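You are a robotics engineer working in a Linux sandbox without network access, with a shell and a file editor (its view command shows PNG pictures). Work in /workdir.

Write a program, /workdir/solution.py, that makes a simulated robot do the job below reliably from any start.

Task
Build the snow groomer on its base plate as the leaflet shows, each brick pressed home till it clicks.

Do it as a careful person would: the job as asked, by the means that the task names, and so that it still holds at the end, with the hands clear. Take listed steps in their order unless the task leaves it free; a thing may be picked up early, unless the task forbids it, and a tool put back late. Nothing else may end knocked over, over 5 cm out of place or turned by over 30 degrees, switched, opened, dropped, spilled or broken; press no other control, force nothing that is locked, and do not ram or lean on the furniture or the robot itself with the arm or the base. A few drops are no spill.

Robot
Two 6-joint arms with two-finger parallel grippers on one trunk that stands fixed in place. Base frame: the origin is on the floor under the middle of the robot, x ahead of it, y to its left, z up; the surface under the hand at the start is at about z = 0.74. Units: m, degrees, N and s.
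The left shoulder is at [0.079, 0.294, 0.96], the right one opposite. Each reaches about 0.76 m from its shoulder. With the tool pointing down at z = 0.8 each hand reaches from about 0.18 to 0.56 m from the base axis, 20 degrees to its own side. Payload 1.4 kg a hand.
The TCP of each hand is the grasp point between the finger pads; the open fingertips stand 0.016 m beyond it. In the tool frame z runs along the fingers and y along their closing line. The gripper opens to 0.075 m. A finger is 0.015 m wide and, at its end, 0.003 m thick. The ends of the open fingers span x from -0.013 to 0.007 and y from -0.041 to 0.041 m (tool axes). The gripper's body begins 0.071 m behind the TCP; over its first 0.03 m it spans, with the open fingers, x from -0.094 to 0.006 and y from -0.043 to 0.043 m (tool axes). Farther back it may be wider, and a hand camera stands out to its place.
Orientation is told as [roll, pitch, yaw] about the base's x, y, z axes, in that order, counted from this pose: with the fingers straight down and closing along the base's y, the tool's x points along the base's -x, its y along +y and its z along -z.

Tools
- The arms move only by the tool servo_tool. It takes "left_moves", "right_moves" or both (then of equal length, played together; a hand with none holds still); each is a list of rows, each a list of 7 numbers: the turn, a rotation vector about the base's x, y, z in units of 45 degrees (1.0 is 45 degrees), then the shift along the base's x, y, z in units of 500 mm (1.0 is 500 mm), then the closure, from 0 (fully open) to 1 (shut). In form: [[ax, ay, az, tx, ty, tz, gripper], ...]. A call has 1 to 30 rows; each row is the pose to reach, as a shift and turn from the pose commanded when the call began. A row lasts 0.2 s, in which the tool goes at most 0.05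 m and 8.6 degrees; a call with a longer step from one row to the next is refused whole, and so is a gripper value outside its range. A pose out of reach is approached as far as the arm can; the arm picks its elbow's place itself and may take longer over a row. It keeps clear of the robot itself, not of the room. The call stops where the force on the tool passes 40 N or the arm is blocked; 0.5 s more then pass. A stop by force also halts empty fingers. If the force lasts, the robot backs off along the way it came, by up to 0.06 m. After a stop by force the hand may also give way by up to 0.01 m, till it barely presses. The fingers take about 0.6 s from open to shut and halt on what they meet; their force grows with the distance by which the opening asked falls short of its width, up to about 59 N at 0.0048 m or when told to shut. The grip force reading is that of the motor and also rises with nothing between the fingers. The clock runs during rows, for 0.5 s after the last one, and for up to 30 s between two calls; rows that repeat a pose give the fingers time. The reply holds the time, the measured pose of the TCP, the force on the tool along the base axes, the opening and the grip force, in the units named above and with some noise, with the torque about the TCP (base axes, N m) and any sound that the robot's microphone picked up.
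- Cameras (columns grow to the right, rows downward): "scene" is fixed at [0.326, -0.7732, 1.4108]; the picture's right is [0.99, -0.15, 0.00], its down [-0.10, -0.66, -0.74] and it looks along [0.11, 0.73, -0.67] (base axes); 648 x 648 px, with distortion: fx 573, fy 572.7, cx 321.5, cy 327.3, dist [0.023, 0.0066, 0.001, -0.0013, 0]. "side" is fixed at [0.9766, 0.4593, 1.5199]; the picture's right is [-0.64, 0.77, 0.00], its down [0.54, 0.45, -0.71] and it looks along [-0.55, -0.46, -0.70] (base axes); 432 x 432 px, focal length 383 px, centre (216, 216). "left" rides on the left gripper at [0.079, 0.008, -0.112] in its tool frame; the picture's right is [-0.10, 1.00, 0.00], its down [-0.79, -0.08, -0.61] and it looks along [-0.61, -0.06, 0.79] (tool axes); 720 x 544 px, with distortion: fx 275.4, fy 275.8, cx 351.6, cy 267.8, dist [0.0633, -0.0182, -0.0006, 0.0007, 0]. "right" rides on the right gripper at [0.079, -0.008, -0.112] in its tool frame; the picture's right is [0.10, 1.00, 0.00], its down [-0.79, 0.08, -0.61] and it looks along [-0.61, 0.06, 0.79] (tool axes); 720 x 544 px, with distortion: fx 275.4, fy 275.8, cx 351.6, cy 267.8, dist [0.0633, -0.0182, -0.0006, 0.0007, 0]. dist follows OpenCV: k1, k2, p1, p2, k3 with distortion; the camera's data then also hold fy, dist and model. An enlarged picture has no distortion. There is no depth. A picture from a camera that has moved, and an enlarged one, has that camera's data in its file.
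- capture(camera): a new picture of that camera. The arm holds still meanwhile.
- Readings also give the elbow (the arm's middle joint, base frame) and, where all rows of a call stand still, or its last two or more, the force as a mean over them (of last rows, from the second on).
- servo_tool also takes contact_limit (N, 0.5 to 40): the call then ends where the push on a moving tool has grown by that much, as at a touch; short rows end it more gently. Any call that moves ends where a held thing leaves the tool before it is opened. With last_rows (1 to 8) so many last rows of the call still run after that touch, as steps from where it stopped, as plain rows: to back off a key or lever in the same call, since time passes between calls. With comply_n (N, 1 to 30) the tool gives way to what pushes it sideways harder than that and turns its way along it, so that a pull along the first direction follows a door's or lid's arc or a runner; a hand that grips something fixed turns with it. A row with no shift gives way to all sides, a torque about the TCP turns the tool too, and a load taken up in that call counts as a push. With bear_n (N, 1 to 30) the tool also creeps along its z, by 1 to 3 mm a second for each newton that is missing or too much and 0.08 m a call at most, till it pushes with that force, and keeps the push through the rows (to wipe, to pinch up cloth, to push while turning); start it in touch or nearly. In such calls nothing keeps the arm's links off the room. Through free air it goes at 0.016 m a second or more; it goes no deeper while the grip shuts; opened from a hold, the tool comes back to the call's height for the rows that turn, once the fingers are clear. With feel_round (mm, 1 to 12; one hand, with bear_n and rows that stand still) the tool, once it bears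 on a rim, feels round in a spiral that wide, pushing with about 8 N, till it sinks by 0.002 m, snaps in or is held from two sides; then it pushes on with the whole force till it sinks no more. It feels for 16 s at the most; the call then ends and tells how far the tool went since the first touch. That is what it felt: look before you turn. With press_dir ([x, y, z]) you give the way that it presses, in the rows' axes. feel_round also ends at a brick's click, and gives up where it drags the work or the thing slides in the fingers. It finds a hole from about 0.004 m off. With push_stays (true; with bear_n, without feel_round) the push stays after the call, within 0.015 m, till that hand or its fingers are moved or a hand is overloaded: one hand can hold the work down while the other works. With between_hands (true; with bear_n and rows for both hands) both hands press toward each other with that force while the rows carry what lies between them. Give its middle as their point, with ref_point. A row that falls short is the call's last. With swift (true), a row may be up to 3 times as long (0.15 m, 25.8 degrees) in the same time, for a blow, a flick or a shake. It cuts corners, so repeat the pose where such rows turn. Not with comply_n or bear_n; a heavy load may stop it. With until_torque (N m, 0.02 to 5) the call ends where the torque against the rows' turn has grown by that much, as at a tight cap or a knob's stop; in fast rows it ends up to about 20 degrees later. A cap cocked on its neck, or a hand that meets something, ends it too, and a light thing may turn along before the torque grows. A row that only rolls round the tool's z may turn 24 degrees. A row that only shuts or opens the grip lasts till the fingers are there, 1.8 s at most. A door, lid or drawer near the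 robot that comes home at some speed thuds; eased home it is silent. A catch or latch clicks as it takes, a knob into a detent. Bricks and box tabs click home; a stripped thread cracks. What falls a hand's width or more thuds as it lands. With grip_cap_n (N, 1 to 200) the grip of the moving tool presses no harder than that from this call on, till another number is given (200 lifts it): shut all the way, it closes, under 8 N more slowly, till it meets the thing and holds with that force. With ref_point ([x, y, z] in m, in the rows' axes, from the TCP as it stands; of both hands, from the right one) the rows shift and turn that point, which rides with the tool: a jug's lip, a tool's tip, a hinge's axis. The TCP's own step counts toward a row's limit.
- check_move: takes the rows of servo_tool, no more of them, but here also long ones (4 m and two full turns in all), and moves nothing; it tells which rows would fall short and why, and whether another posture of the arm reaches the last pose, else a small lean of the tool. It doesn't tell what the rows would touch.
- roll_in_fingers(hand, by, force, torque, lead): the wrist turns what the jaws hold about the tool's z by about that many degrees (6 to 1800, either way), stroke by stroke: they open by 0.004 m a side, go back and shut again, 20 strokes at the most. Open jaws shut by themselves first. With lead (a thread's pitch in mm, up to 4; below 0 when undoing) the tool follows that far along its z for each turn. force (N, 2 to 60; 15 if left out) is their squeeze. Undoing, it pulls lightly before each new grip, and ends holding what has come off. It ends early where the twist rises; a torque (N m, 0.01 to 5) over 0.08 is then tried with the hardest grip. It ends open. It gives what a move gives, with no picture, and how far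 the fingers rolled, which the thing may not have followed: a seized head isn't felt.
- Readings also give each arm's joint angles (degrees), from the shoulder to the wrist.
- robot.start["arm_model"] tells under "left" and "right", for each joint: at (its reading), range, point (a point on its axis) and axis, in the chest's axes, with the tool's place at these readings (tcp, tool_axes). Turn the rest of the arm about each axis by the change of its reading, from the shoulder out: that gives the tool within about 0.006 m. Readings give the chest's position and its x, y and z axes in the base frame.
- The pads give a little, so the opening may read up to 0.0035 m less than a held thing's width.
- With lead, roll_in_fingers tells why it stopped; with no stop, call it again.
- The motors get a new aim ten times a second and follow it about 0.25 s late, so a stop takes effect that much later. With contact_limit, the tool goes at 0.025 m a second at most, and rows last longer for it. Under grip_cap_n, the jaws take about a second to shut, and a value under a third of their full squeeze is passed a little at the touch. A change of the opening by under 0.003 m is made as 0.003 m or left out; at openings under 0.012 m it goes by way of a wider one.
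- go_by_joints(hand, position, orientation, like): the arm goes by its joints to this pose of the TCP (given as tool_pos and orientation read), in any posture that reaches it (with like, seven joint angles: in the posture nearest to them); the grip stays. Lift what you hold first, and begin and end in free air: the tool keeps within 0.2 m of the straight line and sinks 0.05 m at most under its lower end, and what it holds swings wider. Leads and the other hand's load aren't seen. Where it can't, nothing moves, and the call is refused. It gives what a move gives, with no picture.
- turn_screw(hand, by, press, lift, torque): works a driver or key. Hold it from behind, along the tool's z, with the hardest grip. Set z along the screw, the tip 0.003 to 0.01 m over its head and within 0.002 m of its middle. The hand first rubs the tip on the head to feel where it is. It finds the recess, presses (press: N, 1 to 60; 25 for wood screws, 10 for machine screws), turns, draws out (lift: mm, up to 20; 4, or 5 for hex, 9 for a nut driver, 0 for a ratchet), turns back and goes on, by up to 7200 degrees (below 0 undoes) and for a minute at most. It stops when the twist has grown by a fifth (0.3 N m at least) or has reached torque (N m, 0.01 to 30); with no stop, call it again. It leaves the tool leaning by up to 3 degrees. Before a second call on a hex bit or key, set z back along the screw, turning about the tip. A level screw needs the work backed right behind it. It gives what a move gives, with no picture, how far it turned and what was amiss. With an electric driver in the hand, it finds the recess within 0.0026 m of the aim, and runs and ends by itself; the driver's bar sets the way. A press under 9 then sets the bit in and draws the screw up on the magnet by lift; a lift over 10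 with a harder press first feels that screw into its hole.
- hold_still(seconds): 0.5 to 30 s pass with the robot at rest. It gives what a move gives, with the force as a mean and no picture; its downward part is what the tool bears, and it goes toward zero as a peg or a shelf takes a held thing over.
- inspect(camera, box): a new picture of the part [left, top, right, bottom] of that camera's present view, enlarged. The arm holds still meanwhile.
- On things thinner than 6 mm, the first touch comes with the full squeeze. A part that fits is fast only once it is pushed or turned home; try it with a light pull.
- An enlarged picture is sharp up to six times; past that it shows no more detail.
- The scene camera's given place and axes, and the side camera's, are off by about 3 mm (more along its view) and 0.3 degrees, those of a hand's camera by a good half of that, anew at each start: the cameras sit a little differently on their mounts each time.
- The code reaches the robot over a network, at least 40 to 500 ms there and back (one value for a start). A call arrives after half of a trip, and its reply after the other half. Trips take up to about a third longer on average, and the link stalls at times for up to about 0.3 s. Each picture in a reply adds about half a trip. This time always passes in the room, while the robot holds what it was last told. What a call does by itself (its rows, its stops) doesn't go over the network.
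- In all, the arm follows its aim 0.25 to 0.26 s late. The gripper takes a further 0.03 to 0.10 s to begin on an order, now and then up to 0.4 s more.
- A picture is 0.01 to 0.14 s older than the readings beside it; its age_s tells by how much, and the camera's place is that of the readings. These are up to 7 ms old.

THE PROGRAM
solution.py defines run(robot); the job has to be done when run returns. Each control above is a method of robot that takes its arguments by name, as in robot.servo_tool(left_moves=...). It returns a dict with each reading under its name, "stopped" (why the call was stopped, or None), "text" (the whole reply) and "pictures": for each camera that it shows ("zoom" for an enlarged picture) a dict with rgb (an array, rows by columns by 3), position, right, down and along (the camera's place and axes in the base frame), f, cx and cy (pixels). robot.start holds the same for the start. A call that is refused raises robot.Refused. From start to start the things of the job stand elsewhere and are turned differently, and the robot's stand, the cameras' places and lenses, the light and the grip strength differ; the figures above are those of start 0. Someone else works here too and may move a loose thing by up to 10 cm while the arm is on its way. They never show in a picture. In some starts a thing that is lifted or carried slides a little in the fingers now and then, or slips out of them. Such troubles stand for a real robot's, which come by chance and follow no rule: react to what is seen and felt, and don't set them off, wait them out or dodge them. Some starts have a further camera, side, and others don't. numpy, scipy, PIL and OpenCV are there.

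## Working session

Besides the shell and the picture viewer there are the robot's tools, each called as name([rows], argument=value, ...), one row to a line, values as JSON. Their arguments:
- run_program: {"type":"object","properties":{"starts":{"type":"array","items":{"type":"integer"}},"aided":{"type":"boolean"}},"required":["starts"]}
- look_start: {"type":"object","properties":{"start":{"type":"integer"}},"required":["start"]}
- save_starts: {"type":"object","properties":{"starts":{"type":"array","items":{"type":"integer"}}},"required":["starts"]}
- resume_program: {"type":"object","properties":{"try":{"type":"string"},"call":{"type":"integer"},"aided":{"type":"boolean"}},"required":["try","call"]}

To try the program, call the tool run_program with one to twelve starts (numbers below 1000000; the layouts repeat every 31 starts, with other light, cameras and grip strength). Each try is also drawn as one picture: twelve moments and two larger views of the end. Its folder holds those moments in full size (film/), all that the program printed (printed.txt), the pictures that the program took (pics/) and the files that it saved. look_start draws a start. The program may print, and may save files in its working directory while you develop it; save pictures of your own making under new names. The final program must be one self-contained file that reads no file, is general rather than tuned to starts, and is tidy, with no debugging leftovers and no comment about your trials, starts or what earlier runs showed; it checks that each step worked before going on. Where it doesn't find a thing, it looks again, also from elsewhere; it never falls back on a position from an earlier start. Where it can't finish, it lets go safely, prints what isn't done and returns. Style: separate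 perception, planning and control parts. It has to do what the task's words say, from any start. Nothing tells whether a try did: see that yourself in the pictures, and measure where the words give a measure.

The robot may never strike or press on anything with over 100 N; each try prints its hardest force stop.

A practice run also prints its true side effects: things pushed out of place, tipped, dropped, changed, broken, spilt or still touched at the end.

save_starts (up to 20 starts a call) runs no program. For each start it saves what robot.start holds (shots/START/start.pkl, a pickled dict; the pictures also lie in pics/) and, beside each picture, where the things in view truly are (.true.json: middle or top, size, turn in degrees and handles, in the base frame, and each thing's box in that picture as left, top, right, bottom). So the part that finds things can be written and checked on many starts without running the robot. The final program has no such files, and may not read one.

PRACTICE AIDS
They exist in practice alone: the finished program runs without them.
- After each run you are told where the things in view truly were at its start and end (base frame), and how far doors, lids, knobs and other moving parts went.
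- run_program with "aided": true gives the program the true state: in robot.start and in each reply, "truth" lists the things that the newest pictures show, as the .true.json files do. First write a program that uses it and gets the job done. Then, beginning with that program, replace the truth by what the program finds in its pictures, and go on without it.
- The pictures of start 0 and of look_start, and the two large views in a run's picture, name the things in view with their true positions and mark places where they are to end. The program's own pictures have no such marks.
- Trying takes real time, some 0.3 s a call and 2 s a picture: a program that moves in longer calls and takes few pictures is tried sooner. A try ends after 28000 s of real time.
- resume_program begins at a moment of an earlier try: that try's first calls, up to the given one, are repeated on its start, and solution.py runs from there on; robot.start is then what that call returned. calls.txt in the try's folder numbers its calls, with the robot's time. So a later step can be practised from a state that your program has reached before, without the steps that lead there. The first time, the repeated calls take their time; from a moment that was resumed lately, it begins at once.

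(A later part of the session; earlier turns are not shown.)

```bash
cd /workdir && cat src/a_geometry.py src/b_bricks.py
```

```text
"""Builds the snow groomer of the leaflet on its base plate."""
import collections
import functools
import itertools
from dataclasses import dataclass, field, replace

import cv2
import numpy as np
from scipy.optimize import least_squares, linear_sum_assignment
from scipy.spatial import ConvexHull
from scipy.spatial.transform import Rotation

# ======================================================================================
# Geometry
# ======================================================================================

UP = np.array([0.0, 0.0, 1.0])
NO_POINTS = np.zeros((0, 3))
TOOL_DOWN = np.diag([-1.0, 1.0, -1.0])


def unit(v):
    return v / np.maximum(np.linalg.norm(v, axis=-1, keepdims=True), 1e-12)


def outward(azimuth):
    return np.stack([np.cos(azimuth), np.sin(azimuth), 0 * azimuth], -1)


def wrap(angle, period=2 * np.pi):
    return (angle + period / 2) % period - period / 2


def frame(position=(0, 0, 0), rotation=None):
    pose = np.eye(4)
    pose[:3, 3] = position
    if rotation is not None:
        pose[:3, :3] = rotation
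    return pose


def turn(vector):
    return cv2.Rodrigues(np.asarray(vector, float))[0]


def rotvec(rotation):
    return Rotation.from_matrix(rotation[:3, :3]).as_rotvec()


def twist(v):
    """The pose with shift v[:3] and rotation vector v[3:6]."""
    return frame(v[:3], turn(v[3:6]))


def twists(rows):
    poses = np.tile(np.eye(4), (len(rows), 1, 1))
    poses[:, :3, :3], poses[:, :3, 3] = Rotation.from_rotvec(rows[:, 3:]).as_matrix(), rows[:, :3]
    return poses


def untwist(pose):
    return np.r_[pose[:3, 3], rotvec(pose)]


def upright(x, y, z, yaw):
    return frame((x, y, z), turn(UP * yaw))


def yaw_of(pose):
    return np.arctan2(pose[1, 0] - pose[0, 1], pose[0, 0] + pose[1, 1])


def tilt_of(pose):
    return np.arccos(np.clip(pose[2, 2], -1, 1))


def inv(pose):
    return frame(-pose[:3, :3].T @ pose[:3, 3], pose[:3, :3].T)


def apply(pose, points):
    return np.asarray(points) @ pose[:3, :3].T + pose[:3, 3]


def shifted(pose, shift):
    """One pose or a stack of them, moved along the base's axes."""
    moved = np.array(pose, float)
    moved[..., :3, 3] += shift
    return moved


def raised(pose, height):
    return shifted(pose, UP * height)


def displacement(a, b):
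    """The shift and the turn, in the base's axes, that take the first pose to the second."""
    return np.r_[(b - a)[:3, 3], rotvec(b[:3, :3] @ a[:3, :3].T)]


def displaced(pose, by):
    return frame(pose[:3, 3] + by[:3], turn(by[3:]) @ pose[:3, :3])


def between(a, b, share):
    return displaced(a, share * displacement(a, b))


def slid(rest, pose):
    """The pose as far as sliding and turning on the level of `rest` account for it."""
    moved = inv(rest) @ pose
    return rest @ upright(*moved[:2, 3], 0, yaw_of(moved))


def tool_rotation(heading, tilt):
    """The fingers close across the heading and point along it by the tilt; the camera is behind them."""
    return turn(UP * heading) @ turn([0, -tilt, 0]) @ TOOL_DOWN


def gap(a, b):
    """Distance and angle between two poses."""
    return np.linalg.norm(displacement(a, b).reshape(2, 3), axis=1)


class Kinematics:
    """One arm's joints, from the arm model in the start readings. Angles are in radians."""

    def __init__(self, model, chest):
        used = [i for i, axis in enumerate(model["axis"]) if np.any(axis)]
        self.used = used
        self.at = np.radians(model["at"])[used]
        self.low, self.high = np.radians(model["range"])[used].T
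        self.points = np.array(model["point"])[used] + chest
        self.axes = unit(np.array(model["axis"], float)[used])
        left, _, right = np.linalg.svd(np.array(model["tool_axes"]).T)
        self.tool = frame(np.array(model["tcp"]) + chest, left @ right)
        base, shoulder, elbow, wrist, roll = self.points[:5]
        self.base = base[:2]
        self.shoulder = np.array([np.linalg.norm(shoulder[:2] - base[:2]), shoulder[2]])
        self.upper, self.fore = np.linalg.norm(elbow - shoulder), np.linalg.norm(wrist - elbow)
        centre = roll + self.axes[4] * ((wrist - roll) @ self.axes[4])
        self.drop = np.linalg.norm(centre - wrist)
        self.centre = apply(inv(self.tool), centre)
        self.signs = np.array([self.axes[0, 2], 1, 1, 1,
                               np.sign(self.axes[4, :2] @ (shoulder - base)[:2]),
                               np.sign(self.axes[5] @ self.tool[:3, 2])])
        self.zero = np.zeros(6)
        self.zero = self.at - self.inverse(self.tool)

    def forward(self, q):
        pose = np.eye(4)
        for point, axis, angle in zip(self.points, self.axes, q - self.at):
            rotation = turn(axis * angle)
            pose = pose @ frame(point - rotation @ point, rotation)
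        return pose @ self.tool

    def torques(self, q, wrench):
        """The joint torques with which the tool exerts this force and this torque about the TCP."""
        pose = self.forward(q)
        return np.array([displacement(pose, self.forward(q + step)) for step in 1e-5 * np.eye(6)]) @ wrench / 1e-5

    def inverse(self, pose):
        """Joint angles (elbow up) for one pose or a stack of them; NaN where out of reach."""
        x, z = pose[..., :3, 0], pose[..., :3, 2]
        centre = pose[..., :3, :3] @ self.centre + pose[..., :3, 3]
        out = centre[..., :2] - self.base
        azimuth = np.arctan2(out[..., 1], out[..., 0])
        radial = outward(azimuth)
        normal = np.cross(UP, radial)
        pitch = np.arctan2((z * radial).sum(-1), z[..., 2]) % (2 * np.pi)
        roll = np.arcsin(np.clip((z * normal).sum(-1), -1, 1))
        back = unit(np.cross(normal, z))
        spin = np.arctan2((np.cross(back, x) * z).sum(-1), (back * x).sum(-1))
        r = np.linalg.norm(out, axis=-1) - self.drop * np.sin(pitch) - self.shoulder[0]
        h = centre[..., 2] - self.drop * np.cos(pitch) - self.shoulder[1]
        cosine = (r * r + h * h - self.upper ** 2 - self.fore ** 2) / (2 * self.upper * self.fore)
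        bend = np.arccos(np.where(abs(cosine) <= 1, cosine, np.nan))
        lean = np.arctan2(r, h) - np.arctan2(self.fore * np.sin(bend), self.upper + self.fore * np.cos(bend))
        return np.stack([azimuth, lean, bend, pitch - lean - bend, roll, spin], -1) * self.signs + self.zero


# ======================================================================================
# The bricks, the leaflet and the hand
# ======================================================================================

PITCH, BRICK, THIN = 0.016, 0.0192, 0.0064
STUD_HEIGHT, STUD_RADIUS, STUD_BORE = 0.0042, 0.00463, 0.00292
PLAY = 0.00025      # a side stands this far inside its grid line, and its lower edge as far up
LIP = 0.0069        # height of the low side of a slope


def hull_planes(points):
    return ConvexHull(points).equations


def line_samples(a, b, step):
    count = max(2, int(np.linalg.norm(b - a) / step))
    share = (np.arange(count)[:, None] + 0.5) / count
    return a + share * (b - a), np.tile(unit(b - a), (count, 1))


def ring_samples(centres, radius, count):
    a = 2 * np.pi * (np.arange(count) + 0.5) / count
    ring, along = np.c_[np.cos(a), np.sin(a), 0 * a], np.c_[-np.sin(a), np.cos(a), 0 * a]
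    return (np.asarray(centres)[:, None] + radius * ring).reshape(-1, 3), np.tile(along, (len(centres), 1))


class Shape:
    """A kind of brick. Its origin is the middle of its underside; a slope falls toward +x."""

    def __init__(self, name, colour, nx, ny, height=BRICK, form="box"):
        self.name, self.colour, self.height, self.form = name, colour, height, form
        self.half = np.array([nx, ny]) * PITCH / 2 - PLAY
        self.radius = self.half[0] if form == "round" else np.linalg.norm(self.half)
        self.period = 2 * np.pi if form == "slope" else np.pi / 2 if nx == ny else np.pi
        if form == "round" and nx == 1:
            self.period = np.pi / 6
        self.turns = np.array([upright(0, 0, 0, a) for a in np.arange(0, 2 * np.pi - 0.01, self.period)])
        self.studs = np.array([[(i - (nx - 1) / 2) * PITCH, (j - (ny - 1) / 2) * PITCH, height]
                               for i in range(1 if form == "slope" else nx) for j in range(ny)])
        hx, hy = self.half
        if form == "round":
            self.corners = ring_samples([[0, 0, PLAY], [0, 0, height]], hx, 24)[0]
            body = [ring_samples([[0, 0, z]], hx, 16 * nx + 12) for z in (PLAY, height)]
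        else:
            section = [(-hx, PLAY), (hx, PLAY), (hx, height), (-hx, height)]
            if form == "slope":
                section[2:3] = [(hx, LIP), (0, height)]
            ends = np.array([[[x, y, z] for x, z in section] for y in (-hy, hy)])
            self.corners = ends.reshape(-1, 3)
            edges = list(zip(*ends)) + [(end[i - 1], end[i]) for end in ends for i in range(len(end))]
            body = [line_samples(a, b, 0.002) for a, b in edges]
        self.planes = hull_planes(self.corners)
        tops = self.studs + UP * STUD_HEIGHT
        rings = [ring_samples(tops, STUD_RADIUS, 12), ring_samples(tops, STUD_BORE, 12),
                 ring_samples(self.studs, STUD_RADIUS, 12)]
        self.points = np.vstack([p for p, _ in body + rings])
        self.tangents = np.vstack([t for _, t in body + rings])
        self.on_body = np.arange(len(self.points)) < sum(len(p) for p, _ in body)
        self.outline = np.vstack([self.corners, ring_samples(tops, STUD_RADIUS, 8)[0]])
        sides = [(side, 90) for side in np.arange(0, self.period - 0.01, np.pi / (6 if form == "round" else 2))]
        self.falls = [self.settled(turn([0, np.radians(tilt), 0]) @ turn(-UP * side))      # the ways it lies if toppled
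                      for side, tilt in sides + [(0, 139 if form == "slope" else 180)]]

    def settled(self, rotation):
        """The pose in which the shape, turned so, stands on the origin."""
        points = self.outline @ rotation.T
        return frame(-np.r_[(points.min(0) + points.max(0))[:2] / 2, points[:, 2].min()], rotation)

    def __repr__(self):
        return self.name


BASE_PLATE = Shape("base plate", "blue", 12, 8, THIN)
GREY_2X4 = Shape("grey 2x4 brick", "grey", 2, 4)
BLACK_2X4 = Shape("black 2x4 brick", "black", 2, 4)
WHITE_2X4 = Shape("white 2x4 brick", "white", 2, 4)
RED_2X6 = Shape("red 2x6 brick", "red", 2, 6)
RED_PLATE = Shape("red 2x4 plate", "red", 2, 4, THIN)
YELLOW_1X2 = Shape("yellow 1x2 brick", "yellow", 1, 2)
YELLOW_SLOPE = Shape("yellow 2x4 slope", "yellow", 2, 4, form="slope")
RED_SLOPE = Shape("red 2x4 slope", "red", 2, 4, form="slope")
BLACK_SLOPE = Shape("black 2x2 slope", "black", 2, 2, form="slope")
GREY_ROUND = Shape("grey round brick", "grey", 1, 1, form="round")
ORANGE_ROUND = Shape("orange round brick", "orange", 2, 2, form="round")


@dataclass(eq=False)
class Seat:
    """Where the leaflet puts a brick: its middle in studs from the plate's corner stud."""
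    step: int
    shape: Shape
    u: float
    v: float
    level: float
    turned: float = 0

    @property
    def pose(self):
        return upright((self.u - 5.5) * PITCH, (self.v - 3.5) * PITCH, THIN + self.level * BRICK,
                       np.radians(self.turned))


LEAFLET = [
    Seat(2, GREY_2X4, 0.5, 3.5, 0), Seat(2, YELLOW_SLOPE, 10.5, 3.5, 0),
    Seat(3, BLACK_SLOPE, 7.5, 1.5, 0), Seat(3, BLACK_SLOPE, 7.5, 5.5, 0),
    Seat(4, BLACK_2X4, 4.5, 1.5, 0, 90), Seat(4, BLACK_2X4, 4.5, 5.5, 0, 90),
    Seat(5, YELLOW_1X2, 7, 1.5, 1), Seat(5, YELLOW_1X2, 7, 5.5, 1), Seat(5, RED_2X6, 5.5, 3.5, 1),
    Seat(6, RED_2X6, 3.5, 3.5, 1),
    Seat(7, WHITE_2X4, 5.5, 3.5, 2),
    Seat(8, RED_PLATE, 5.5, 3.5, 3), Seat(8, RED_SLOPE, 3.5, 3.5, 2, 180),
    Seat(9, GREY_ROUND, 4, 2, 3), Seat(9, ORANGE_ROUND, 5.5, 3.5, 3 + THIN / BRICK),
]

TABLE = 0.74        # about; the true height is measured
OPEN = 0.075
TIP = 0.016         # the fingertips' place along the tool's z
FINGER_POINT = np.array([0.0071, 0.0, 0.0138])       # between the fingers' corners that stand out in their camera
# Sections of a finger, from its tip up: z, least x, greatest x, thickness (tool frame).
FINGER = np.array([[TIP, -0.0055, 0.007, 0.0025], [-0.012, -0.030, 0.007, 0.0067],
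                   [-0.033, -0.052, 0.008, 0.016], [-0.060, -0.097, 0.009, 0.028]])


def box_points(low, high, step=1.0):
    axes = [np.linspace(a, b, int((b - a) / step) + 2) for a, b in zip(low, high)]
    return np.array(list(itertools.product(*axes)))


# The gripper's body, the wrist motor, the camera's arm and the camera (tool frame).
HAND = np.vstack([box_points((-0.097, -0.055, -0.1), (0.009, 0.055, -0.06), 0.041),
                  box_points((-0.135, -0.03, -0.2), (-0.07, 0.03, -0.14)),
                  box_points((0.0, -0.008, -0.131), (0.075, 0.008, -0.13), 0.02),
                  apply(frame((0.086, 0, -0.122), turn([0, -0.66, 0])),
                        box_points((-0.011, -0.019, -0.011), (0.011, 0.019, 0.011), 0.02))])


def hand_blocks(opening, grown):
    """Corner points of the convex pieces of the hand that its own camera sees."""
    fingers = [np.array([[x, side * (opening / 2 + y), z + grown] for z, x0, x1, thick in FINGER[i:i + 2]
                         for x in (x0 - grown, x1 + grown) for y in (-grown / 2, thick + grown)])
               for side in (-1, 1) for i in range(len(FINGER) - 1)]
    return fingers + [box_points((-0.097, -0.06, -0.12), (0.009 + grown, 0.06, -0.06 + grown))]


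@functools.lru_cache(None)
def hand_points(narrowest, widest):
    """Points on the hand while the fingers move between two openings."""
    points = []
    for z in TIP - np.array([0, 3, 6, 10, 14, 19, 25, 32, 40, 50, 62]) / 1000:
        x0, x1, thick = (np.interp(-z, -FINGER[:, 0], FINGER[:, i]) for i in (1, 2, 3))
        points += [[x, side * y, z] for x in np.linspace(x0, x1, 3 + int((x1 - x0) / 0.02))
                   for y in (narrowest / 2, widest / 2 + thick) for side in (-1, 1)]
    return np.vstack([points, HAND])
```

```bash
cd /workdir && cat src/c_vision.py
```

```text
# ======================================================================================
# Perception: fitting known shapes to pictures
# ======================================================================================

def camera_pose(picture):
    left, _, right = np.linalg.svd(np.c_[picture["right"], picture["down"], picture["along"]])
    return frame(picture["position"], left @ right)


class View:
    """An undistorted picture. `pose` is the camera's place in the frame that things are given in."""

    def __init__(self, picture):
        self.rgb = np.asarray(picture["rgb"], np.uint8)
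        self.f = np.array([picture["f"], picture.get("fy", picture["f"])], float)
        self.c = np.array([picture["cx"], picture["cy"]], float)
        self.size = np.array(self.rgb.shape[1::-1])
        self.valid = np.ones(self.rgb.shape[:2], np.uint8)
        if np.any(picture.get("dist", 0)):
            matrix = np.array([[self.f[0], 0, self.c[0]], [0, self.f[1], self.c[1]], [0, 0, 1]])
            maps = cv2.initUndistortRectifyMap(matrix, np.array(picture["dist"], float), None, matrix,
                                               tuple(self.size), cv2.CV_32FC1)
            self.rgb = cv2.remap(self.rgb, *maps, cv2.INTER_CUBIC, borderMode=cv2.BORDER_REPLICATE)
            self.valid = cv2.remap(self.valid, *maps, cv2.INTER_NEAREST)
        self.pose = self.told = camera_pose(picture)
        self.smooth = cv2.GaussianBlur(self.rgb.astype(np.float32) + 12, (0, 0), 0.8)
        self.log = cv2.GaussianBlur(np.log(self.rgb.astype(np.float32) + 12), (0, 0), 0.8)
        self.blockers = []      # convex things that ride with the camera, as planes in its frame
        self.hand_mask = np.zeros(self.valid.shape, bool)
        self.leeway = np.array([0.03, 0.03, 0.01, 0.02, 0.02, 0.2])     # how far off things may seem in it
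        self._fields = {}

    @property
    def eye(self):
        return self.pose[:3, 3]

    def pixels(self, local):
        return local[..., :2] / np.maximum(local[..., 2:], 1e-3) * self.f + self.c

    def project(self, points):
        return self.pixels(apply(inv(self.pose), points))

    def onto_level(self, pixels, z):
        rays = np.concatenate([(pixels - self.c) / self.f, np.ones_like(pixels[..., :1])], -1) @ self.pose[:3, :3].T
        return self.eye + rays * (z - self.eye[2]) / np.minimum(rays[..., 2:], -1e-6)

    def inside(self, pixels, border=3):
        return ((pixels >= border) & (pixels < self.size - 1 - border)).all(-1)

    def at(self, image, pixels):
        column, row = np.moveaxis(np.clip(pixels + 0.5, 0, self.size - 1).astype(int), -1, 0)
        return image[row, column]

    def scale(self, point):
        """Pixels to a metre at that point."""
        return self.f[0] / max(apply(inv(self.pose), point)[2], 0.03)

    def edge_field(self, blur):
        """Edge directions as doubled-angle vectors of length up to 1, whatever the contrast."""
        blur = 2 ** (round(2 * np.log2(max(blur, 0.5))) / 2)
        if not self._fields:
            gx, gy = cv2.Sobel(self.log, -1, 1, 0) / 8, cv2.Sobel(self.log, -1, 0, 1) / 8
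            power = (gx * gx + gy * gy).sum(2)
            weight = 1 / (power + 0.015 ** 2 + 3 * np.median(power))
            self._fields[0] = np.dstack([(gx * gx - gy * gy).sum(2) * weight, 2 * (gx * gy).sum(2) * weight])
        if blur not in self._fields:
            doubled = cv2.GaussianBlur(self._fields[0], (0, 0), blur) * max(1, blur / 1.5) ** 0.7
            doubled[[0, -1]] = doubled[:, [0, -1]] = 0
            self._fields[blur] = doubled
        return self._fields[blur]


def behind_planes(planes, points, eye):
    """Which points a convex body hides from the eye."""
    height = points @ planes[:, :3].T + planes[:, 3] + 0.00005
    rate = (eye - points) @ planes[:, :3].T
    rate[abs(rate) < 1e-9] = 1e-9
    reach = -height / rate
    enter = np.where(rate < 0, reach, 0).max(1).clip(0)
    return enter < np.where(rate > 0, reach, 1).min(1).clip(None, 1)


def behind_studs(studs, points, eye):
    """Which points the studs on one top face hide from the eye."""
    hidden = np.zeros(len(points), bool)
    ray = eye - points
    rise = np.where(abs(ray[:, 2]) < 1e-9, 1e-9, ray[:, 2])
    ends = np.sort((studs[0, 2] + np.array([0, STUD_HEIGHT - 0.0001]) - points[:, 2:]) / rise[:, None]).clip(0, 1)
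    low = np.flatnonzero(ends[:, 1] > ends[:, 0])
    flat, offset = ray[low, None, :2], studs[None, :, :2] - points[low, None, :2]
    share = ((offset * flat).sum(2) / ((flat * flat).sum(2) + 1e-12)).clip(ends[low, :1], ends[low, 1:])
    hidden[low] = (((offset - share[..., None] * flat) ** 2).sum(2) < (STUD_RADIUS - 0.0002) ** 2).any(1)
    return hidden


def hidden_by(view, points, others):
    """Which points lie behind the other things, given as (shape, pose), or behind the hand."""
    hidden = np.zeros(len(points), bool)
    for shape, pose in others:
        local, eye = apply(inv(pose), points), apply(inv(pose), view.eye)
        hidden |= behind_planes(shape.planes, local, eye) | behind_studs(shape.studs, local, eye)
    local = apply(inv(view.pose), points)
    for planes in view.blockers:
        hidden |= behind_planes(planes, local, np.zeros(3))
    return hidden


class Edges:
    """The edge points of a rigid group of shapes that show in a view when it stands near `pose`."""

    def __init__(self, view, parts, pose, others=(), border=3):
        points, tangents, on_body, owner = [], [], [], []
        for index, (shape, place) in enumerate(parts):
            p, t, b = shape.points, shape.tangents, shape.on_body
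            if shape.form == "round":
                eye = apply(inv(pose @ place), view.eye)
                side = unit(np.cross(UP, eye)) * shape.radius * 1.01
                for foot in (side, -side):
                    more, along = line_samples(foot, foot + UP * shape.height, 0.0015)
                    p, t, b = np.r_[p, more], np.r_[t, along], np.r_[b, np.ones(len(more), bool)]
            points.append(apply(place, p))
            tangents.append(t @ place[:3, :3].T)
            on_body.append(b)
            owner.append(np.full(len(p), index))
        points, tangents, on_body, owner = map(np.concatenate, (points, tangents, on_body, owner))
        world = apply(pose, points)
        seen = view.inside(view.project(world), border)
        seen[seen] = ~hidden_by(view, world[seen], [(s, pose @ p) for s, p in parts] + list(others))
        self.view = view
        self.points, self.tangents, self.on_body, self.owner = points[seen], tangents[seen], on_body[seen], owner[seen]

    def __len__(self):
        return len(self.points)

    def _project(self, poses, pick=slice(None)):
        """Pixels and unit normals of the points, and the points in the camera's frame."""
        to_camera = inv(self.view.pose) @ poses
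        rotation = np.swapaxes(to_camera[..., :3, :3], -1, -2)
        local = self.points[pick] @ rotation + to_camera[..., None, :3, 3]
        along = self.tangents[pick] @ rotation
        along = unit(along[..., :2] * local[..., 2:] - local[..., :2] * along[..., 2:])
        return self.view.pixels(local), along[..., ::-1] * [-1, 1], local

    def agreement(self, poses, blur=1.0, pick=slice(None)):
        """For each point, how well the picture's edge direction agrees with it (-1 to 1)."""
        pixels, normal, _ = self._project(poses, pick)
        doubled = self.view.at(self.view.edge_field(blur), pixels)
        nx, ny = normal[..., 0], normal[..., 1]
        return doubled[..., 0] * (nx * nx - ny * ny) + doubled[..., 1] * 2 * nx * ny

    def score(self, poses, blur=1.0, most=None):
        """Mean agreement for one pose or a stack; outlines and studs count alike."""
        poses = np.asarray(poses)
        if poses.ndim == 3 and len(poses) > 1000:
            return np.concatenate([self.score(poses[i:i + 1000], blur, most) for i in range(0, len(poses), 1000)])
        total = np.zeros(poses.shape[:-2])
        for group in (np.flatnonzero(self.on_body), np.flatnonzero(~self.on_body)):
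            if most and len(group) > most // 2:
                group = np.random.default_rng(0).choice(group, most // 2, replace=False)
            if len(group):
                total = total + self.agreement(poses, blur, group).sum(-1) / max(len(group), 12) / 2
        return total

    def slopes(self, pose):
        """How far each edge moves across itself in the picture by a twist of the pose."""
        _, normal, local = self._project(pose)
        flat = normal * self.view.f / local[:, 2:]
        by_shift = np.c_[flat, -(flat * local[:, :2]).sum(1) / local[:, 2]] @ (inv(self.view.pose) @ pose)[:3, :3]
        return np.c_[by_shift, np.cross(self.points, by_shift)]

    def equations(self, pose, reach):
        """The slopes, the offsets to the strongest edges within `reach` pixels, and their weights."""
        pixels, normal, _ = self._project(pose)
        steps = np.arange(-reach - 1, reach + 1.01, 0.5)
        probe = (pixels[:, None] + normal[:, None] * steps[:, None]).astype(np.float32)
        profile = cv2.remap(self.view.smooth, probe[..., 0], probe[..., 1], cv2.INTER_CUBIC,
                            borderMode=cv2.BORDER_REPLICATE)
        slope = np.linalg.norm((profile[:, 2:] - profile[:, :-2]) / profile.mean(1, keepdims=True), axis=2)
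        middle = slope[:, 1:-1]
        peaks = (middle >= slope[:, :-2]) & (middle > slope[:, 2:])
        merit = peaks * np.sqrt(middle) * np.exp(-0.5 * (steps[2:-2] / reach) ** 2)
        best, rows = merit.argmax(1), np.arange(len(self))
        a, b, c = slope[rows, best], slope[rows, best + 1], slope[rows, best + 2]
        offset = steps[2:-2][best] + (0.25 * (a - c) / np.minimum(a - 2 * b + c, -1e-9)).clip(-0.25, 0.25)
        weight = peaks[rows, best] * b * b / (b * b + 0.04 ** 2)
        return self.slopes(pose), offset, weight

    def climb(self, pose, leeway, size):
        """Moves the pose uphill on the blurred score, which reaches about `size` pixels, past the nearest edges."""
        slopes, random = self.slopes(pose), np.random.default_rng(0)
        spread = np.linalg.cholesky(np.linalg.inv(slopes.T @ slopes / len(self) / size ** 2 + np.diag(1 / np.square(leeway))))
        moved = np.zeros(6)
        for share in (1, 1, 1, 0.7, 0.7, 0.5, 0.5, 0.35):
            steps = random.normal(size=(50, 6)) @ spread.T * share * 0.45
            tries = moved + np.r_[steps, -steps]
            merit = self.score(pose @ twists(tries), 0.7 * size * share, most=400) - 0.004 * ((tries / leeway) ** 2).sum(1)
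            moved = tries[np.argsort(-merit)[:10]].mean(0)
        return pose @ twist(moved)


def refine(views, parts, pose, leeway, others=(), reaches=(4, 3, 2, 1.5, 1.5), prior=None):
    """Moves the pose till the edges fit; `leeway` holds six standard deviations in its own axes."""
    prior, stiffness = pose if prior is None else prior, np.diag(1 / np.square(leeway))
    edges = [e for e in (Edges(view, parts, pose, others) for view in views) if len(e) > 5]
    for reach in reaches if edges else ():
        slopes, offset, weight = map(np.concatenate, zip(*(e.equations(pose, reach) for e in edges)))
        pull, step = stiffness @ untwist(inv(pose) @ prior), np.zeros(6)
        for width in (reach, reach / 2, reach / 3):
            weighted = slopes.T * (weight / (1 + ((offset - slopes @ step) / width) ** 2) ** 2)
            step = np.linalg.solve(weighted @ slopes + stiffness, weighted @ offset + pull)
        pose = pose @ twist(step)
    return pose


def match(view, parts, pose, others=()):
    edges = Edges(view, parts, pose, others)
    return float(edges.score(pose)) if len(edges) else 0.0


def pose_grid(pose, spans, steps):
    """All poses within the spans (three shifts, three turns, own axes) round a pose."""
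    axes = [np.arange(-int(span / step + 0.5), int(span / step + 0.5) + 1) * step if span else [0.0]
            for span, step in zip(spans, steps)]
    return pose @ twists(np.stack(np.meshgrid(*axes, indexing="ij"), -1).reshape(-1, 6))


def search(view, parts, pose, spans, leeway, others=(), step=0.0015, tries=4):
    """The best-fitting pose within the spans round a guess, and its score."""
    edges = Edges(view, parts, pose, others)
    if len(edges) < 10:
        return pose, 0.0
    extent = max(np.sqrt(edges.points.var(0).sum()) * 1.2, 0.008)
    grid = pose_grid(pose, spans, [step] * 3 + [step / extent] * 3)
    blur = 0.55 * step * view.scale(pose[:3, 3])
    scores = edges.score(grid, blur, most=300)
    found = []
    for _ in range(tries):
        best = grid[scores.argmax()]
        start = edges.climb(best, leeway, max(2.0, 2 * blur))
        fitted = refine([view], parts, start, leeway, others, (max(2.5, blur), 2.5, 2, 1.5, 1.5), best)
        found.append((fitted, match(view, parts, fitted, others)))
        apart = np.linalg.norm(grid[:, :3, 3] - best[:3, 3], axis=1) + extent * np.linalg.norm(
            grid[:, :3, :3] - best[:3, :3], axis=(1, 2)) / np.sqrt(2)
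        scores[apart < 2.5 * step] = -np.inf
        if not np.isfinite(scores.max()):
            break
    return max(found, key=lambda f: f[1])


def alone(shape):
    return [(shape, np.eye(4))]


FREE = np.array([0.01, 0.01, 0.01, 0.1, 0.1, 0.1])
ON_TABLE = np.array([0.01, 0.01, 0.002, 0.005, 0.005, 0.2])
```

```bash
cd /workdir && cat src/d_survey.py
```

```text
# ======================================================================================
# Perception: finding things by their colour against the mat
# ======================================================================================

WORK_AREA = np.array([[0.15, -0.85], [0.95, 0.85]])     # least and greatest x and y that are looked at


def in_work_area(points):
    return ((points[..., :2] > WORK_AREA[0]) & (points[..., :2] < WORK_AREA[1])).all(-1)


def silhouette(view, points, grow=0):
    mask = np.zeros(view.valid.shape, np.uint8)
    if (apply(inv(view.pose), points)[:, 2] > 0.02).all():
        hull = cv2.convexHull(np.round(view.project(points)).astype(np.int32))
        cv2.fillConvexPoly(mask, hull, 1)
        if grow:
            cv2.polylines(mask, [hull], True, 1, 2 * int(np.ceil(grow)))
    return mask > 0


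def morph(mask, operation, size):
    kernel = cv2.getStructuringElement(cv2.MORPH_ELLIPSE, (int(size) | 1,) * 2)
    return cv2.morphologyEx(mask.astype(np.uint8), operation, kernel) > 0


def regions(mask):
    """The connected parts of a mask, largest first."""
    count, labels, stats, _ = cv2.connectedComponentsWithStats(mask.astype(np.uint8))
    return [labels == i for i in sorted(range(1, count), key=lambda i: -stats[i, 4])[:60] if stats[i, 4] >= 8]


def pixels_of(mask):
    return np.argwhere(mask)[:, ::-1].astype(float)


class Colours:
    """Sorts the pixels of a view by their tint, measured against the green of the mat."""

    def __init__(self, view, table, like=None):
        red, green, blue = np.moveaxis(view.log, 2, 0)
        tint, self.level = np.dstack([red - green, blue - green]), view.log.mean(2)
        grid = np.stack(np.meshgrid(*map(np.arange, view.size)), -1).astype(float)
        self.ground = view.onto_level(grid, table)
        self.open = (view.valid > 0) & in_work_area(self.ground) & ~view.hand_mask
        green = self.open & (tint[..., 0] < -0.03) & (abs(tint[..., 1] + 0.33) < 0.2) & (self.level > 3.8)
        if green.sum() > 5000:
            self.mat_tint, self.mat_level = np.median(tint[green], axis=0), np.median(self.level[green])
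        else:
            self.mat_tint, self.mat_level = (like.mat_tint, like.mat_level) if like else ((-0.14, -0.29), 4.8)
        a, b = np.moveaxis(tint - self.mat_tint, 2, 0)
        self.mat = self.open & (np.hypot(a, 0.8 * b) < 0.1) & (self.level > self.mat_level - 0.9)
        rest = self.open & ~self.mat
        self.kinds = {"blue": rest & (b - a > 0.27) & (a < 0.04), "red": rest & (a > 0.42) & (b > -0.2 * a),
                      "warm": rest & (a > 0.15) & (b < -0.2 * a - 0.1)}
        self.kinds["plain"] = rest & ~np.any(list(self.kinds.values()), axis=0)

    def within_mat(self):
        """The pixels inside the mat's outline; the table's rim beyond it is as warm as a yellow brick."""
        pieces = regions(morph(self.mat, cv2.MORPH_OPEN, 5))
        mask = np.zeros(self.mat.shape, np.uint8)
        if pieces:
            large = np.any([piece for piece in pieces if piece.sum() > 0.1 * pieces[0].sum()], axis=0)
            cv2.fillConvexPoly(mask, cv2.convexHull(pixels_of(large).astype(np.int32)), 1)
        return mask > 0


def fit_outline(view, shape, pose, mask):
    """Moves the pose till the shape's silhouette has the extent of the mask in all directions."""
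    angles = np.arange(32) * np.pi / 16
    ways = np.array([np.cos(angles), np.sin(angles)])
    extent = (pixels_of(mask) @ ways).max(0) - 0.6      # blur spreads a patch
    per_mm = view.scale(pose[:3, 3]) / 1000

    def misfit(x):
        drawn = (view.project(apply(pose @ twist(x), shape.outline)) @ ways).max(0)
        return np.r_[(drawn - extent) / per_mm, x / view.leeway]

    return pose @ twist(least_squares(misfit, np.zeros(6), x_scale=view.leeway, loss="cauchy", f_scale=2.5).x)


def miscoloured(view, colours, parts, pose):
    """The area, in studs, of blue that shows outside the model with this pose and of mat that shows inside it."""
    mask = covered(view, [(shape, pose @ place) for shape, place in parts], 0)
    wrong = morph(np.where(mask, colours.mat, colours.kinds["blue"]), cv2.MORPH_OPEN, 3)
    return wrong.sum() / (PITCH * view.scale(pose[:3, 3])) ** 2


def fit_model(view, parts, guesses, others=(), span=0.006):
    """The pose and score of the plate with what is built on it; the studs repeat, so their neighbours are tried."""
    colours = Colours(view, guesses[0][2, 3]) if span > 0.004 else None

    def weighed(pose):
        edges = Edges(view, parts, pose, others)
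        evidence = ((edges.agreement(pose) - 0.3) * (1 + edges.on_body)).sum() if len(edges) else -np.inf
        return evidence - (60 * miscoloured(view, colours, parts, pose) if colours else 0), pose

    poses = [search(view, parts, pose, [span, span, 0, 0, 0, 4 * span], FREE, others, step=0.002, tries=2)[0] for pose in guesses]
    fits = [weighed(pose) for pose in poses + [refine([view], parts, pose, FREE, others) for pose in guesses]]
    evidence, best = max(fits, key=lambda fit: fit[0])
    for _ in range(3 if colours else 0):
        fits = [weighed(refine([view], parts, best @ frame((u * PITCH, v * PITCH, 0)), FREE, others))
                for u, v in itertools.product((-1, 0, 1), repeat=2) if u or v]
        more, other = max(fits, key=lambda fit: fit[0])
        if more < evidence + 50:
            break
        evidence, best = more, other
    return best, match(view, parts, best, others)


def plate_guesses(view, colours, table, bridge):
    """Poses of the plate that the blue patches of a view suggest; gaps of `bridge` pixels don't part a patch."""
    blue = morph(colours.kinds["blue"], cv2.MORPH_OPEN, 3)
    for patch in regions(morph(blue, cv2.MORPH_CLOSE, bridge))[:4]:
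        ground = view.onto_level(pixels_of(patch), table + THIN)
        centre, sides, angle = cv2.minAreaRect(ground[:, :2].astype(np.float32))
        if 0.13 < max(sides) < 0.29 and 0.08 < min(sides) < 0.2:
            guess = upright(*centre, table, np.radians(angle + 90 * (sides[0] < sides[1])))
            yield fit_outline(view, BASE_PLATE, guess, patch)


def find_plate(camera, wide, world):
    """The pose of the plate that a wide view shows and the enlarged view that it was fitted in, or None."""
    colours, bridge = Colours(wide, world.table), 25 if world.built else 7
    for guess in plate_guesses(wide, colours, world.table, bridge):
        view = camera.look(apply(guess, BASE_PLATE.corners * 1.25), 160)
        close = plate_guesses(view, Colours(view, world.table, colours), world.table, bridge * view.f[0] / wide.f[0])
        guess = next(close, guess)
        ends = guess @ BASE_PLATE.turns
        if not world.built:
            ends = [min(ends, key=lambda end: 0 if world.plate is None else gap(end, world.plate)[1])]
        pose, score = max((fit_model(view, world.model(), [end]) for end in ends), key=lambda fit: fit[1])
        if score > 0.6:
            return pose, view


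KINDS = {"red": "red", "yellow": "warm", "orange": "warm", "black": "plain", "grey": "plain", "white": "plain"}
SHADES = {"black": -1.33, "grey": -0.23, "white": 0.31}       # log brightness against the mat's


@dataclass(eq=False)
class Find:
    """A brick seen in a view; `shade` tells black, grey and white ones of one shape apart."""
    shape: Shape
    pose: np.ndarray
    score: float
    shade: float


def covered(view, things, grow):
    """The pixels on which these things, given as (shape, pose), show."""
    mask = np.zeros(view.valid.shape, bool)
    for shape, pose in things:
        mask |= silhouette(view, apply(pose, shape.outline), grow * view.scale(pose[:3, 3]))
    return mask


def patches(view, colours, known, grow):
    """The patches on the mat that the known things don't account for, as (kind of colour, mask)."""
    taken, found = covered(view, known, grow), []
    calm = colours.mat | taken | view.hand_mask
    for kind in ("red", "warm", "plain"):
        for patch in regions(morph(colours.kinds[kind] & colours.within_mat & ~taken, cv2.MORPH_OPEN, 3)):
            ground = colours.ground[patch]
            per_mm = view.scale(ground.mean(0)) / 1000
            ring = morph(patch, cv2.MORPH_DILATE, 9 + 8 * per_mm) & ~morph(patch, cv2.MORPH_DILATE, 5)
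            thick = cv2.distanceTransform(patch.astype(np.uint8), cv2.DIST_L2, 3).max() + 0.5
            if (80 < patch.sum() / per_mm ** 2 < 16000 and thick / per_mm > 3.5 and np.ptp(ground, axis=0).max() < 0.3
                    and colours.mat[ring].mean() > 0.25 and calm[ring].mean() > 0.4):
                found.append((kind, patch))
    return found


def shade_of(view, colours, shape, pose):
    """How bright the brick is against the mat round it. A face may glare, so the darker parts count more."""
    body = silhouette(view, apply(pose, shape.corners * 0.92))
    ring = silhouette(view, apply(pose, shape.outline), 0.02 * view.scale(pose[:3, 3])) & colours.mat
    ground = np.percentile(colours.level[ring], 70) if ring.any() else colours.mat_level
    return np.percentile(colours.level[body], (10, 75)) @ (0.6, 0.4) - ground if body.any() else 0.0


def shades_in(view, bricks, table):
    """The shades of those bricks that a wide view shows whole, by brick."""
    colours, shades = Colours(view, table), {}
    for brick in bricks:
        pixels = view.project(apply(brick.pose, brick.shape.corners))
        if view.inside(pixels, 8).all() and view.at(colours.open, pixels).all():
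            pose, score = search(view, alone(brick.shape), brick.pose, [0.014, 0.014, 0, 0, 0, 0], NEARBY, step=0.002, tries=2)
            if score > 0.35 and not is_gone(view, colours, brick.shape, pose):
                shades[brick] = shade_of(view, colours, brick.shape, pose)
    return shades


def fit_patch(view, colours, patch, shapes, level, others, leeway=ON_TABLE, fallen=False):
    """The brick, of these shapes and resting on that level, that fits a patch best; it is upright unless it has fallen."""
    ground = view.onto_level(pixels_of(patch), level + BRICK / 2)
    extent, finds = np.linalg.norm(ground - ground.mean(0), axis=1).max(), []
    for shape in shapes:
        tries = [(np.eye(4), 0, 0 if len(shape.studs) == 1 else shape.period / 2)]
        tries += [(rest, yaw, np.pi / 6) for rest in shape.falls * fallen for yaw in np.arange(6) * np.pi / 3]
        span = np.clip(extent - shape.radius, 0.008, 0.012 if fallen else 0.03)
        for rest, yaw, whirl in tries:
            middle = view.onto_level(pixels_of(patch).mean(0), level + apply(rest, UP * shape.height / 2)[2])
            pose, score = search(view, [(shape, rest)], upright(*middle[:2], level, yaw), [span, span, 0, 0, 0, whirl],
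                                 leeway, others, step=0.002, tries=4 if whirl > np.pi / 6 or not whirl else 1)
            pose = pose @ rest
            mask = silhouette(view, apply(pose, shape.corners)) & colours.open
            if mask.any():
                score += 0.3 * (mask[patch].mean() - 1) - 0.8 * colours.mat[mask].mean()
                finds.append(Find(shape, pose, score, shade_of(view, colours, shape, pose)))
    return max(finds, key=lambda find: find.score, default=None)


def build_of(shape):
    return (KINDS[shape.colour], shape.form, shape.height, *shape.half)


def alike(a, b):
    """Whether two shapes differ in nothing but their shade."""
    return build_of(a) == build_of(b)


def is_gone(view, colours, shape, pose):
    """Whether a view shows bare mat where the brick should be."""
    mask = silhouette(view, apply(pose, shape.corners))
    return mask.sum() > 20 and colours.mat[mask].mean() > 0.8


def find_bricks(camera, wide, colours, world, wanted):
    """The missing bricks that show in a wide view at places that are `wanted`; each is looked at closely."""
    shapes = world.missing()
    spots = [wide.onto_level(pixels_of(patch), world.table + BRICK / 2)
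             for kind, patch in patches(wide, colours, world.things(), 0.009)
             if any(KINDS[shape.colour] == kind for shape in shapes) and wide.inside(pixels_of(patch), 2).all()]
    spots = sorted((spot for spot in spots if wanted(spot.mean(0))), key=lambda spot: np.linalg.norm(spot[0] - wide.eye))
    finds = []
    while spots:
        view = camera.look(spots[0], wide.scale(spots[0][0]) * 0.33)
        shown = [spot is spots[0] or view.inside(view.project(spot), 12).all() for spot in spots]
        middles = np.array([spot.mean(0) for spot, seen in zip(spots, shown) if seen])
        spots = [spot for spot, seen in zip(spots, shown) if not seen]
        close, tried = Colours(view, world.table, colours), np.zeros(view.valid.shape, bool)
        for _ in range(3):
            known = world.things() + [(find.shape, find.pose) for find in finds]
            for kind, patch in patches(view, close, known, 0.004):
                middle = view.onto_level(pixels_of(patch).mean(0), world.table + BRICK / 2)
                if tried[patch].mean() < 0.9 and np.linalg.norm(middles - middle, axis=1).min() < 0.05:
                    fitting = {build_of(shape): shape for shape in shapes if KINDS[shape.colour] == kind}.values()
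                    find = fit_patch(view, close, patch, fitting, world.table, known, fallen=world.disturbed)
                    if find and find.score > 0.5:
                        finds.append(find)
                    else:
                        tried |= patch
    return finds


NEARBY = np.array([0.01, 0.01, 0.004, 0.015, 0.015, 0.2])
FALLEN = np.array([0.01, 0.01, 0.002, 0.1, 0.1, 0.2])
SEATED = np.array([0.0003, 0.0003, 0.0003, 0.003, 0.003, 0.003])
IN_FINGERS = np.array([0.002, 0.002, 0.002, 0.02, 0.02, 0.02])
BETWEEN_PADS = np.array([0.002, 0.002, 0.002, 0.0005, 0.002, 0.0005])
SLIDING = np.array([0.003, 0.001, 0.003, 0.02, 0.06, 0.02])       # how far a brick may well be off in the fingers


def fit_near(view, shape, pose, span, others):
    """The pose and score of a brick that is thought to lie within `span` of this pose."""
    rest = shape.settled(pose[:3, :3])
    whirl = 0 if len(shape.studs) == 1 and tilt_of(pose) < 0.3 else min(0.2, 15 * span)
    pose, score = search(view, [(shape, rest)], pose @ inv(rest), [span, span, 0, 0, 0, whirl], NEARBY, others)
    return pose @ rest, score


def shows_through(view, shape, pose, others):
    """How well the edges show that a brick with this pose would hide."""
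    edges = Edges(view, others, np.eye(4))
    behind = behind_planes(shape.planes, apply(inv(pose), edges.points), apply(inv(pose), view.eye))
    return edges.agreement(np.eye(4), 1.5)[behind].sum() / max(behind.sum(), 12)


def elsewhere(view, shape, pose, others):
    """Where a brick is if a view plainly shows that it doesn't have this pose; if it is gone, this pose; else None."""
    there = match(view, alone(shape), refine([view], alone(shape), pose, SEATED, others), others)
    better, score = search(view, alone(shape), pose, [0.006, 0.006, 0.004, 0, 0, 0.1], NEARBY, others, step=0.002)
    if shows_through(view, shape, pose, others) > max(there + 0.2, 0.3) or max(there, score) < 0.15:
        return pose
    plausible = (better - pose)[2, 3] > -0.002 and np.linalg.norm((better - pose)[:2, 3]) > 0.001
    return better if plausible and score > max(there + 0.15, 0.45) else None


def fit_held(view, shape, held, sure):
    """The pose in the tool's frame and the score of a brick in the fingers; `sure` is the score that it last had.

    It is sought close by first. Between the pads it can only slide, and swing about their closing line."""
    middle = view.tool @ frame(apply(held, UP * shape.height / 2))
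    parts = [(shape, inv(middle) @ view.tool @ held)]
    edges, fits = Edges(view, parts, middle), [(0, 0, middle)]
    for spans, step in (([0.003, 0.001, 0.003, 0, 0, 0], 0.0004), ([0.01, 0.001, 0.01, 0, 0.35, 0], 0.001)):
        if len(edges) < 10 or max(fit[1] for fit in fits) > sure - 0.05:
            break
        grid = pose_grid(middle, spans, [step] * 3 + [step / 0.02] * 3)
        for index in np.argsort(-edges.score(grid, 0.5 * step * view.scale(middle[:3, 3]), most=200))[:12:3]:
            pose = refine([view], parts, grid[index], BETWEEN_PADS, reaches=(6, 4, 3, 2))
            for pose in (pose, refine([view], parts, pose, IN_FINGERS, reaches=(3, 2, 1.5, 1.5))):
                score, moved = match(view, parts, pose), untwist(inv(middle) @ pose)
                fits.append((score - 0.03 * np.linalg.norm(moved / SLIDING), score, pose))
    _, score, pose = max(fits, key=lambda fit: fit[0])
    return inv(view.tool) @ pose @ parts[0][1], score


def sits_as_before(view, shape, held):
    """Whether the edges of a brick in the fingers still show where they did."""
    pose = view.tool @ held
    edges = Edges(view, alone(shape), pose)
    fitted = refine([view], alone(shape), pose, IN_FINGERS)
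    if len(edges) < 10 or edges.score(fitted) < 0.45:
        return False
    moved = edges.slopes(pose) @ untwist(inv(pose) @ fitted)
    return np.sqrt(np.mean(moved ** 2)) < max(1.0, 0.0002 * view.scale(pose[:3, 3]))


def find_strays(view, shape, last, world):
    """Where a brick that fell from this pose seems to be, best first: upright right below it, or anyhow farther off."""
    things, colours, kind, finds = world.things(), Colours(view, world.table), KINDS[shape.colour], []
    for drop in np.arange(0, last[2, 3] - world.table + 0.003, 0.005) if tilt_of(last) < 0.3 else ():
        pose, score = search(view, alone(shape), raised(last, -drop), [0.024, 0.024, 0, 0, 0, 0.3], FALLEN, things, step=0.002)
        mask = silhouette(view, apply(pose, shape.corners))
        if score > 0.5 and colours.kinds[kind][mask].mean() > 0.5:
            finds.append(Find(shape, pose, score - 0.8 * colours.mat[mask].mean(), 0))
    taken = covered(view, [thing for thing in things if KINDS.get(thing[0].colour) == kind], 0.003)
    unknown = colours.kinds[kind] & ~taken & (world.mat.depth(colours.ground) > 0)
    for patch in regions(morph(unknown, cv2.MORPH_OPEN, 0.005 * view.scale(last[:3, 3])))[:3]:
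        for level in world.levels(view, pixels_of(patch).mean(0)):
            finds.append(fit_patch(view, colours, patch, [shape], level, things, FALLEN if level > world.table else ON_TABLE, True))
    return sorted((find for find in finds if find and find.score > 0.5), key=lambda find: -find.score)
```

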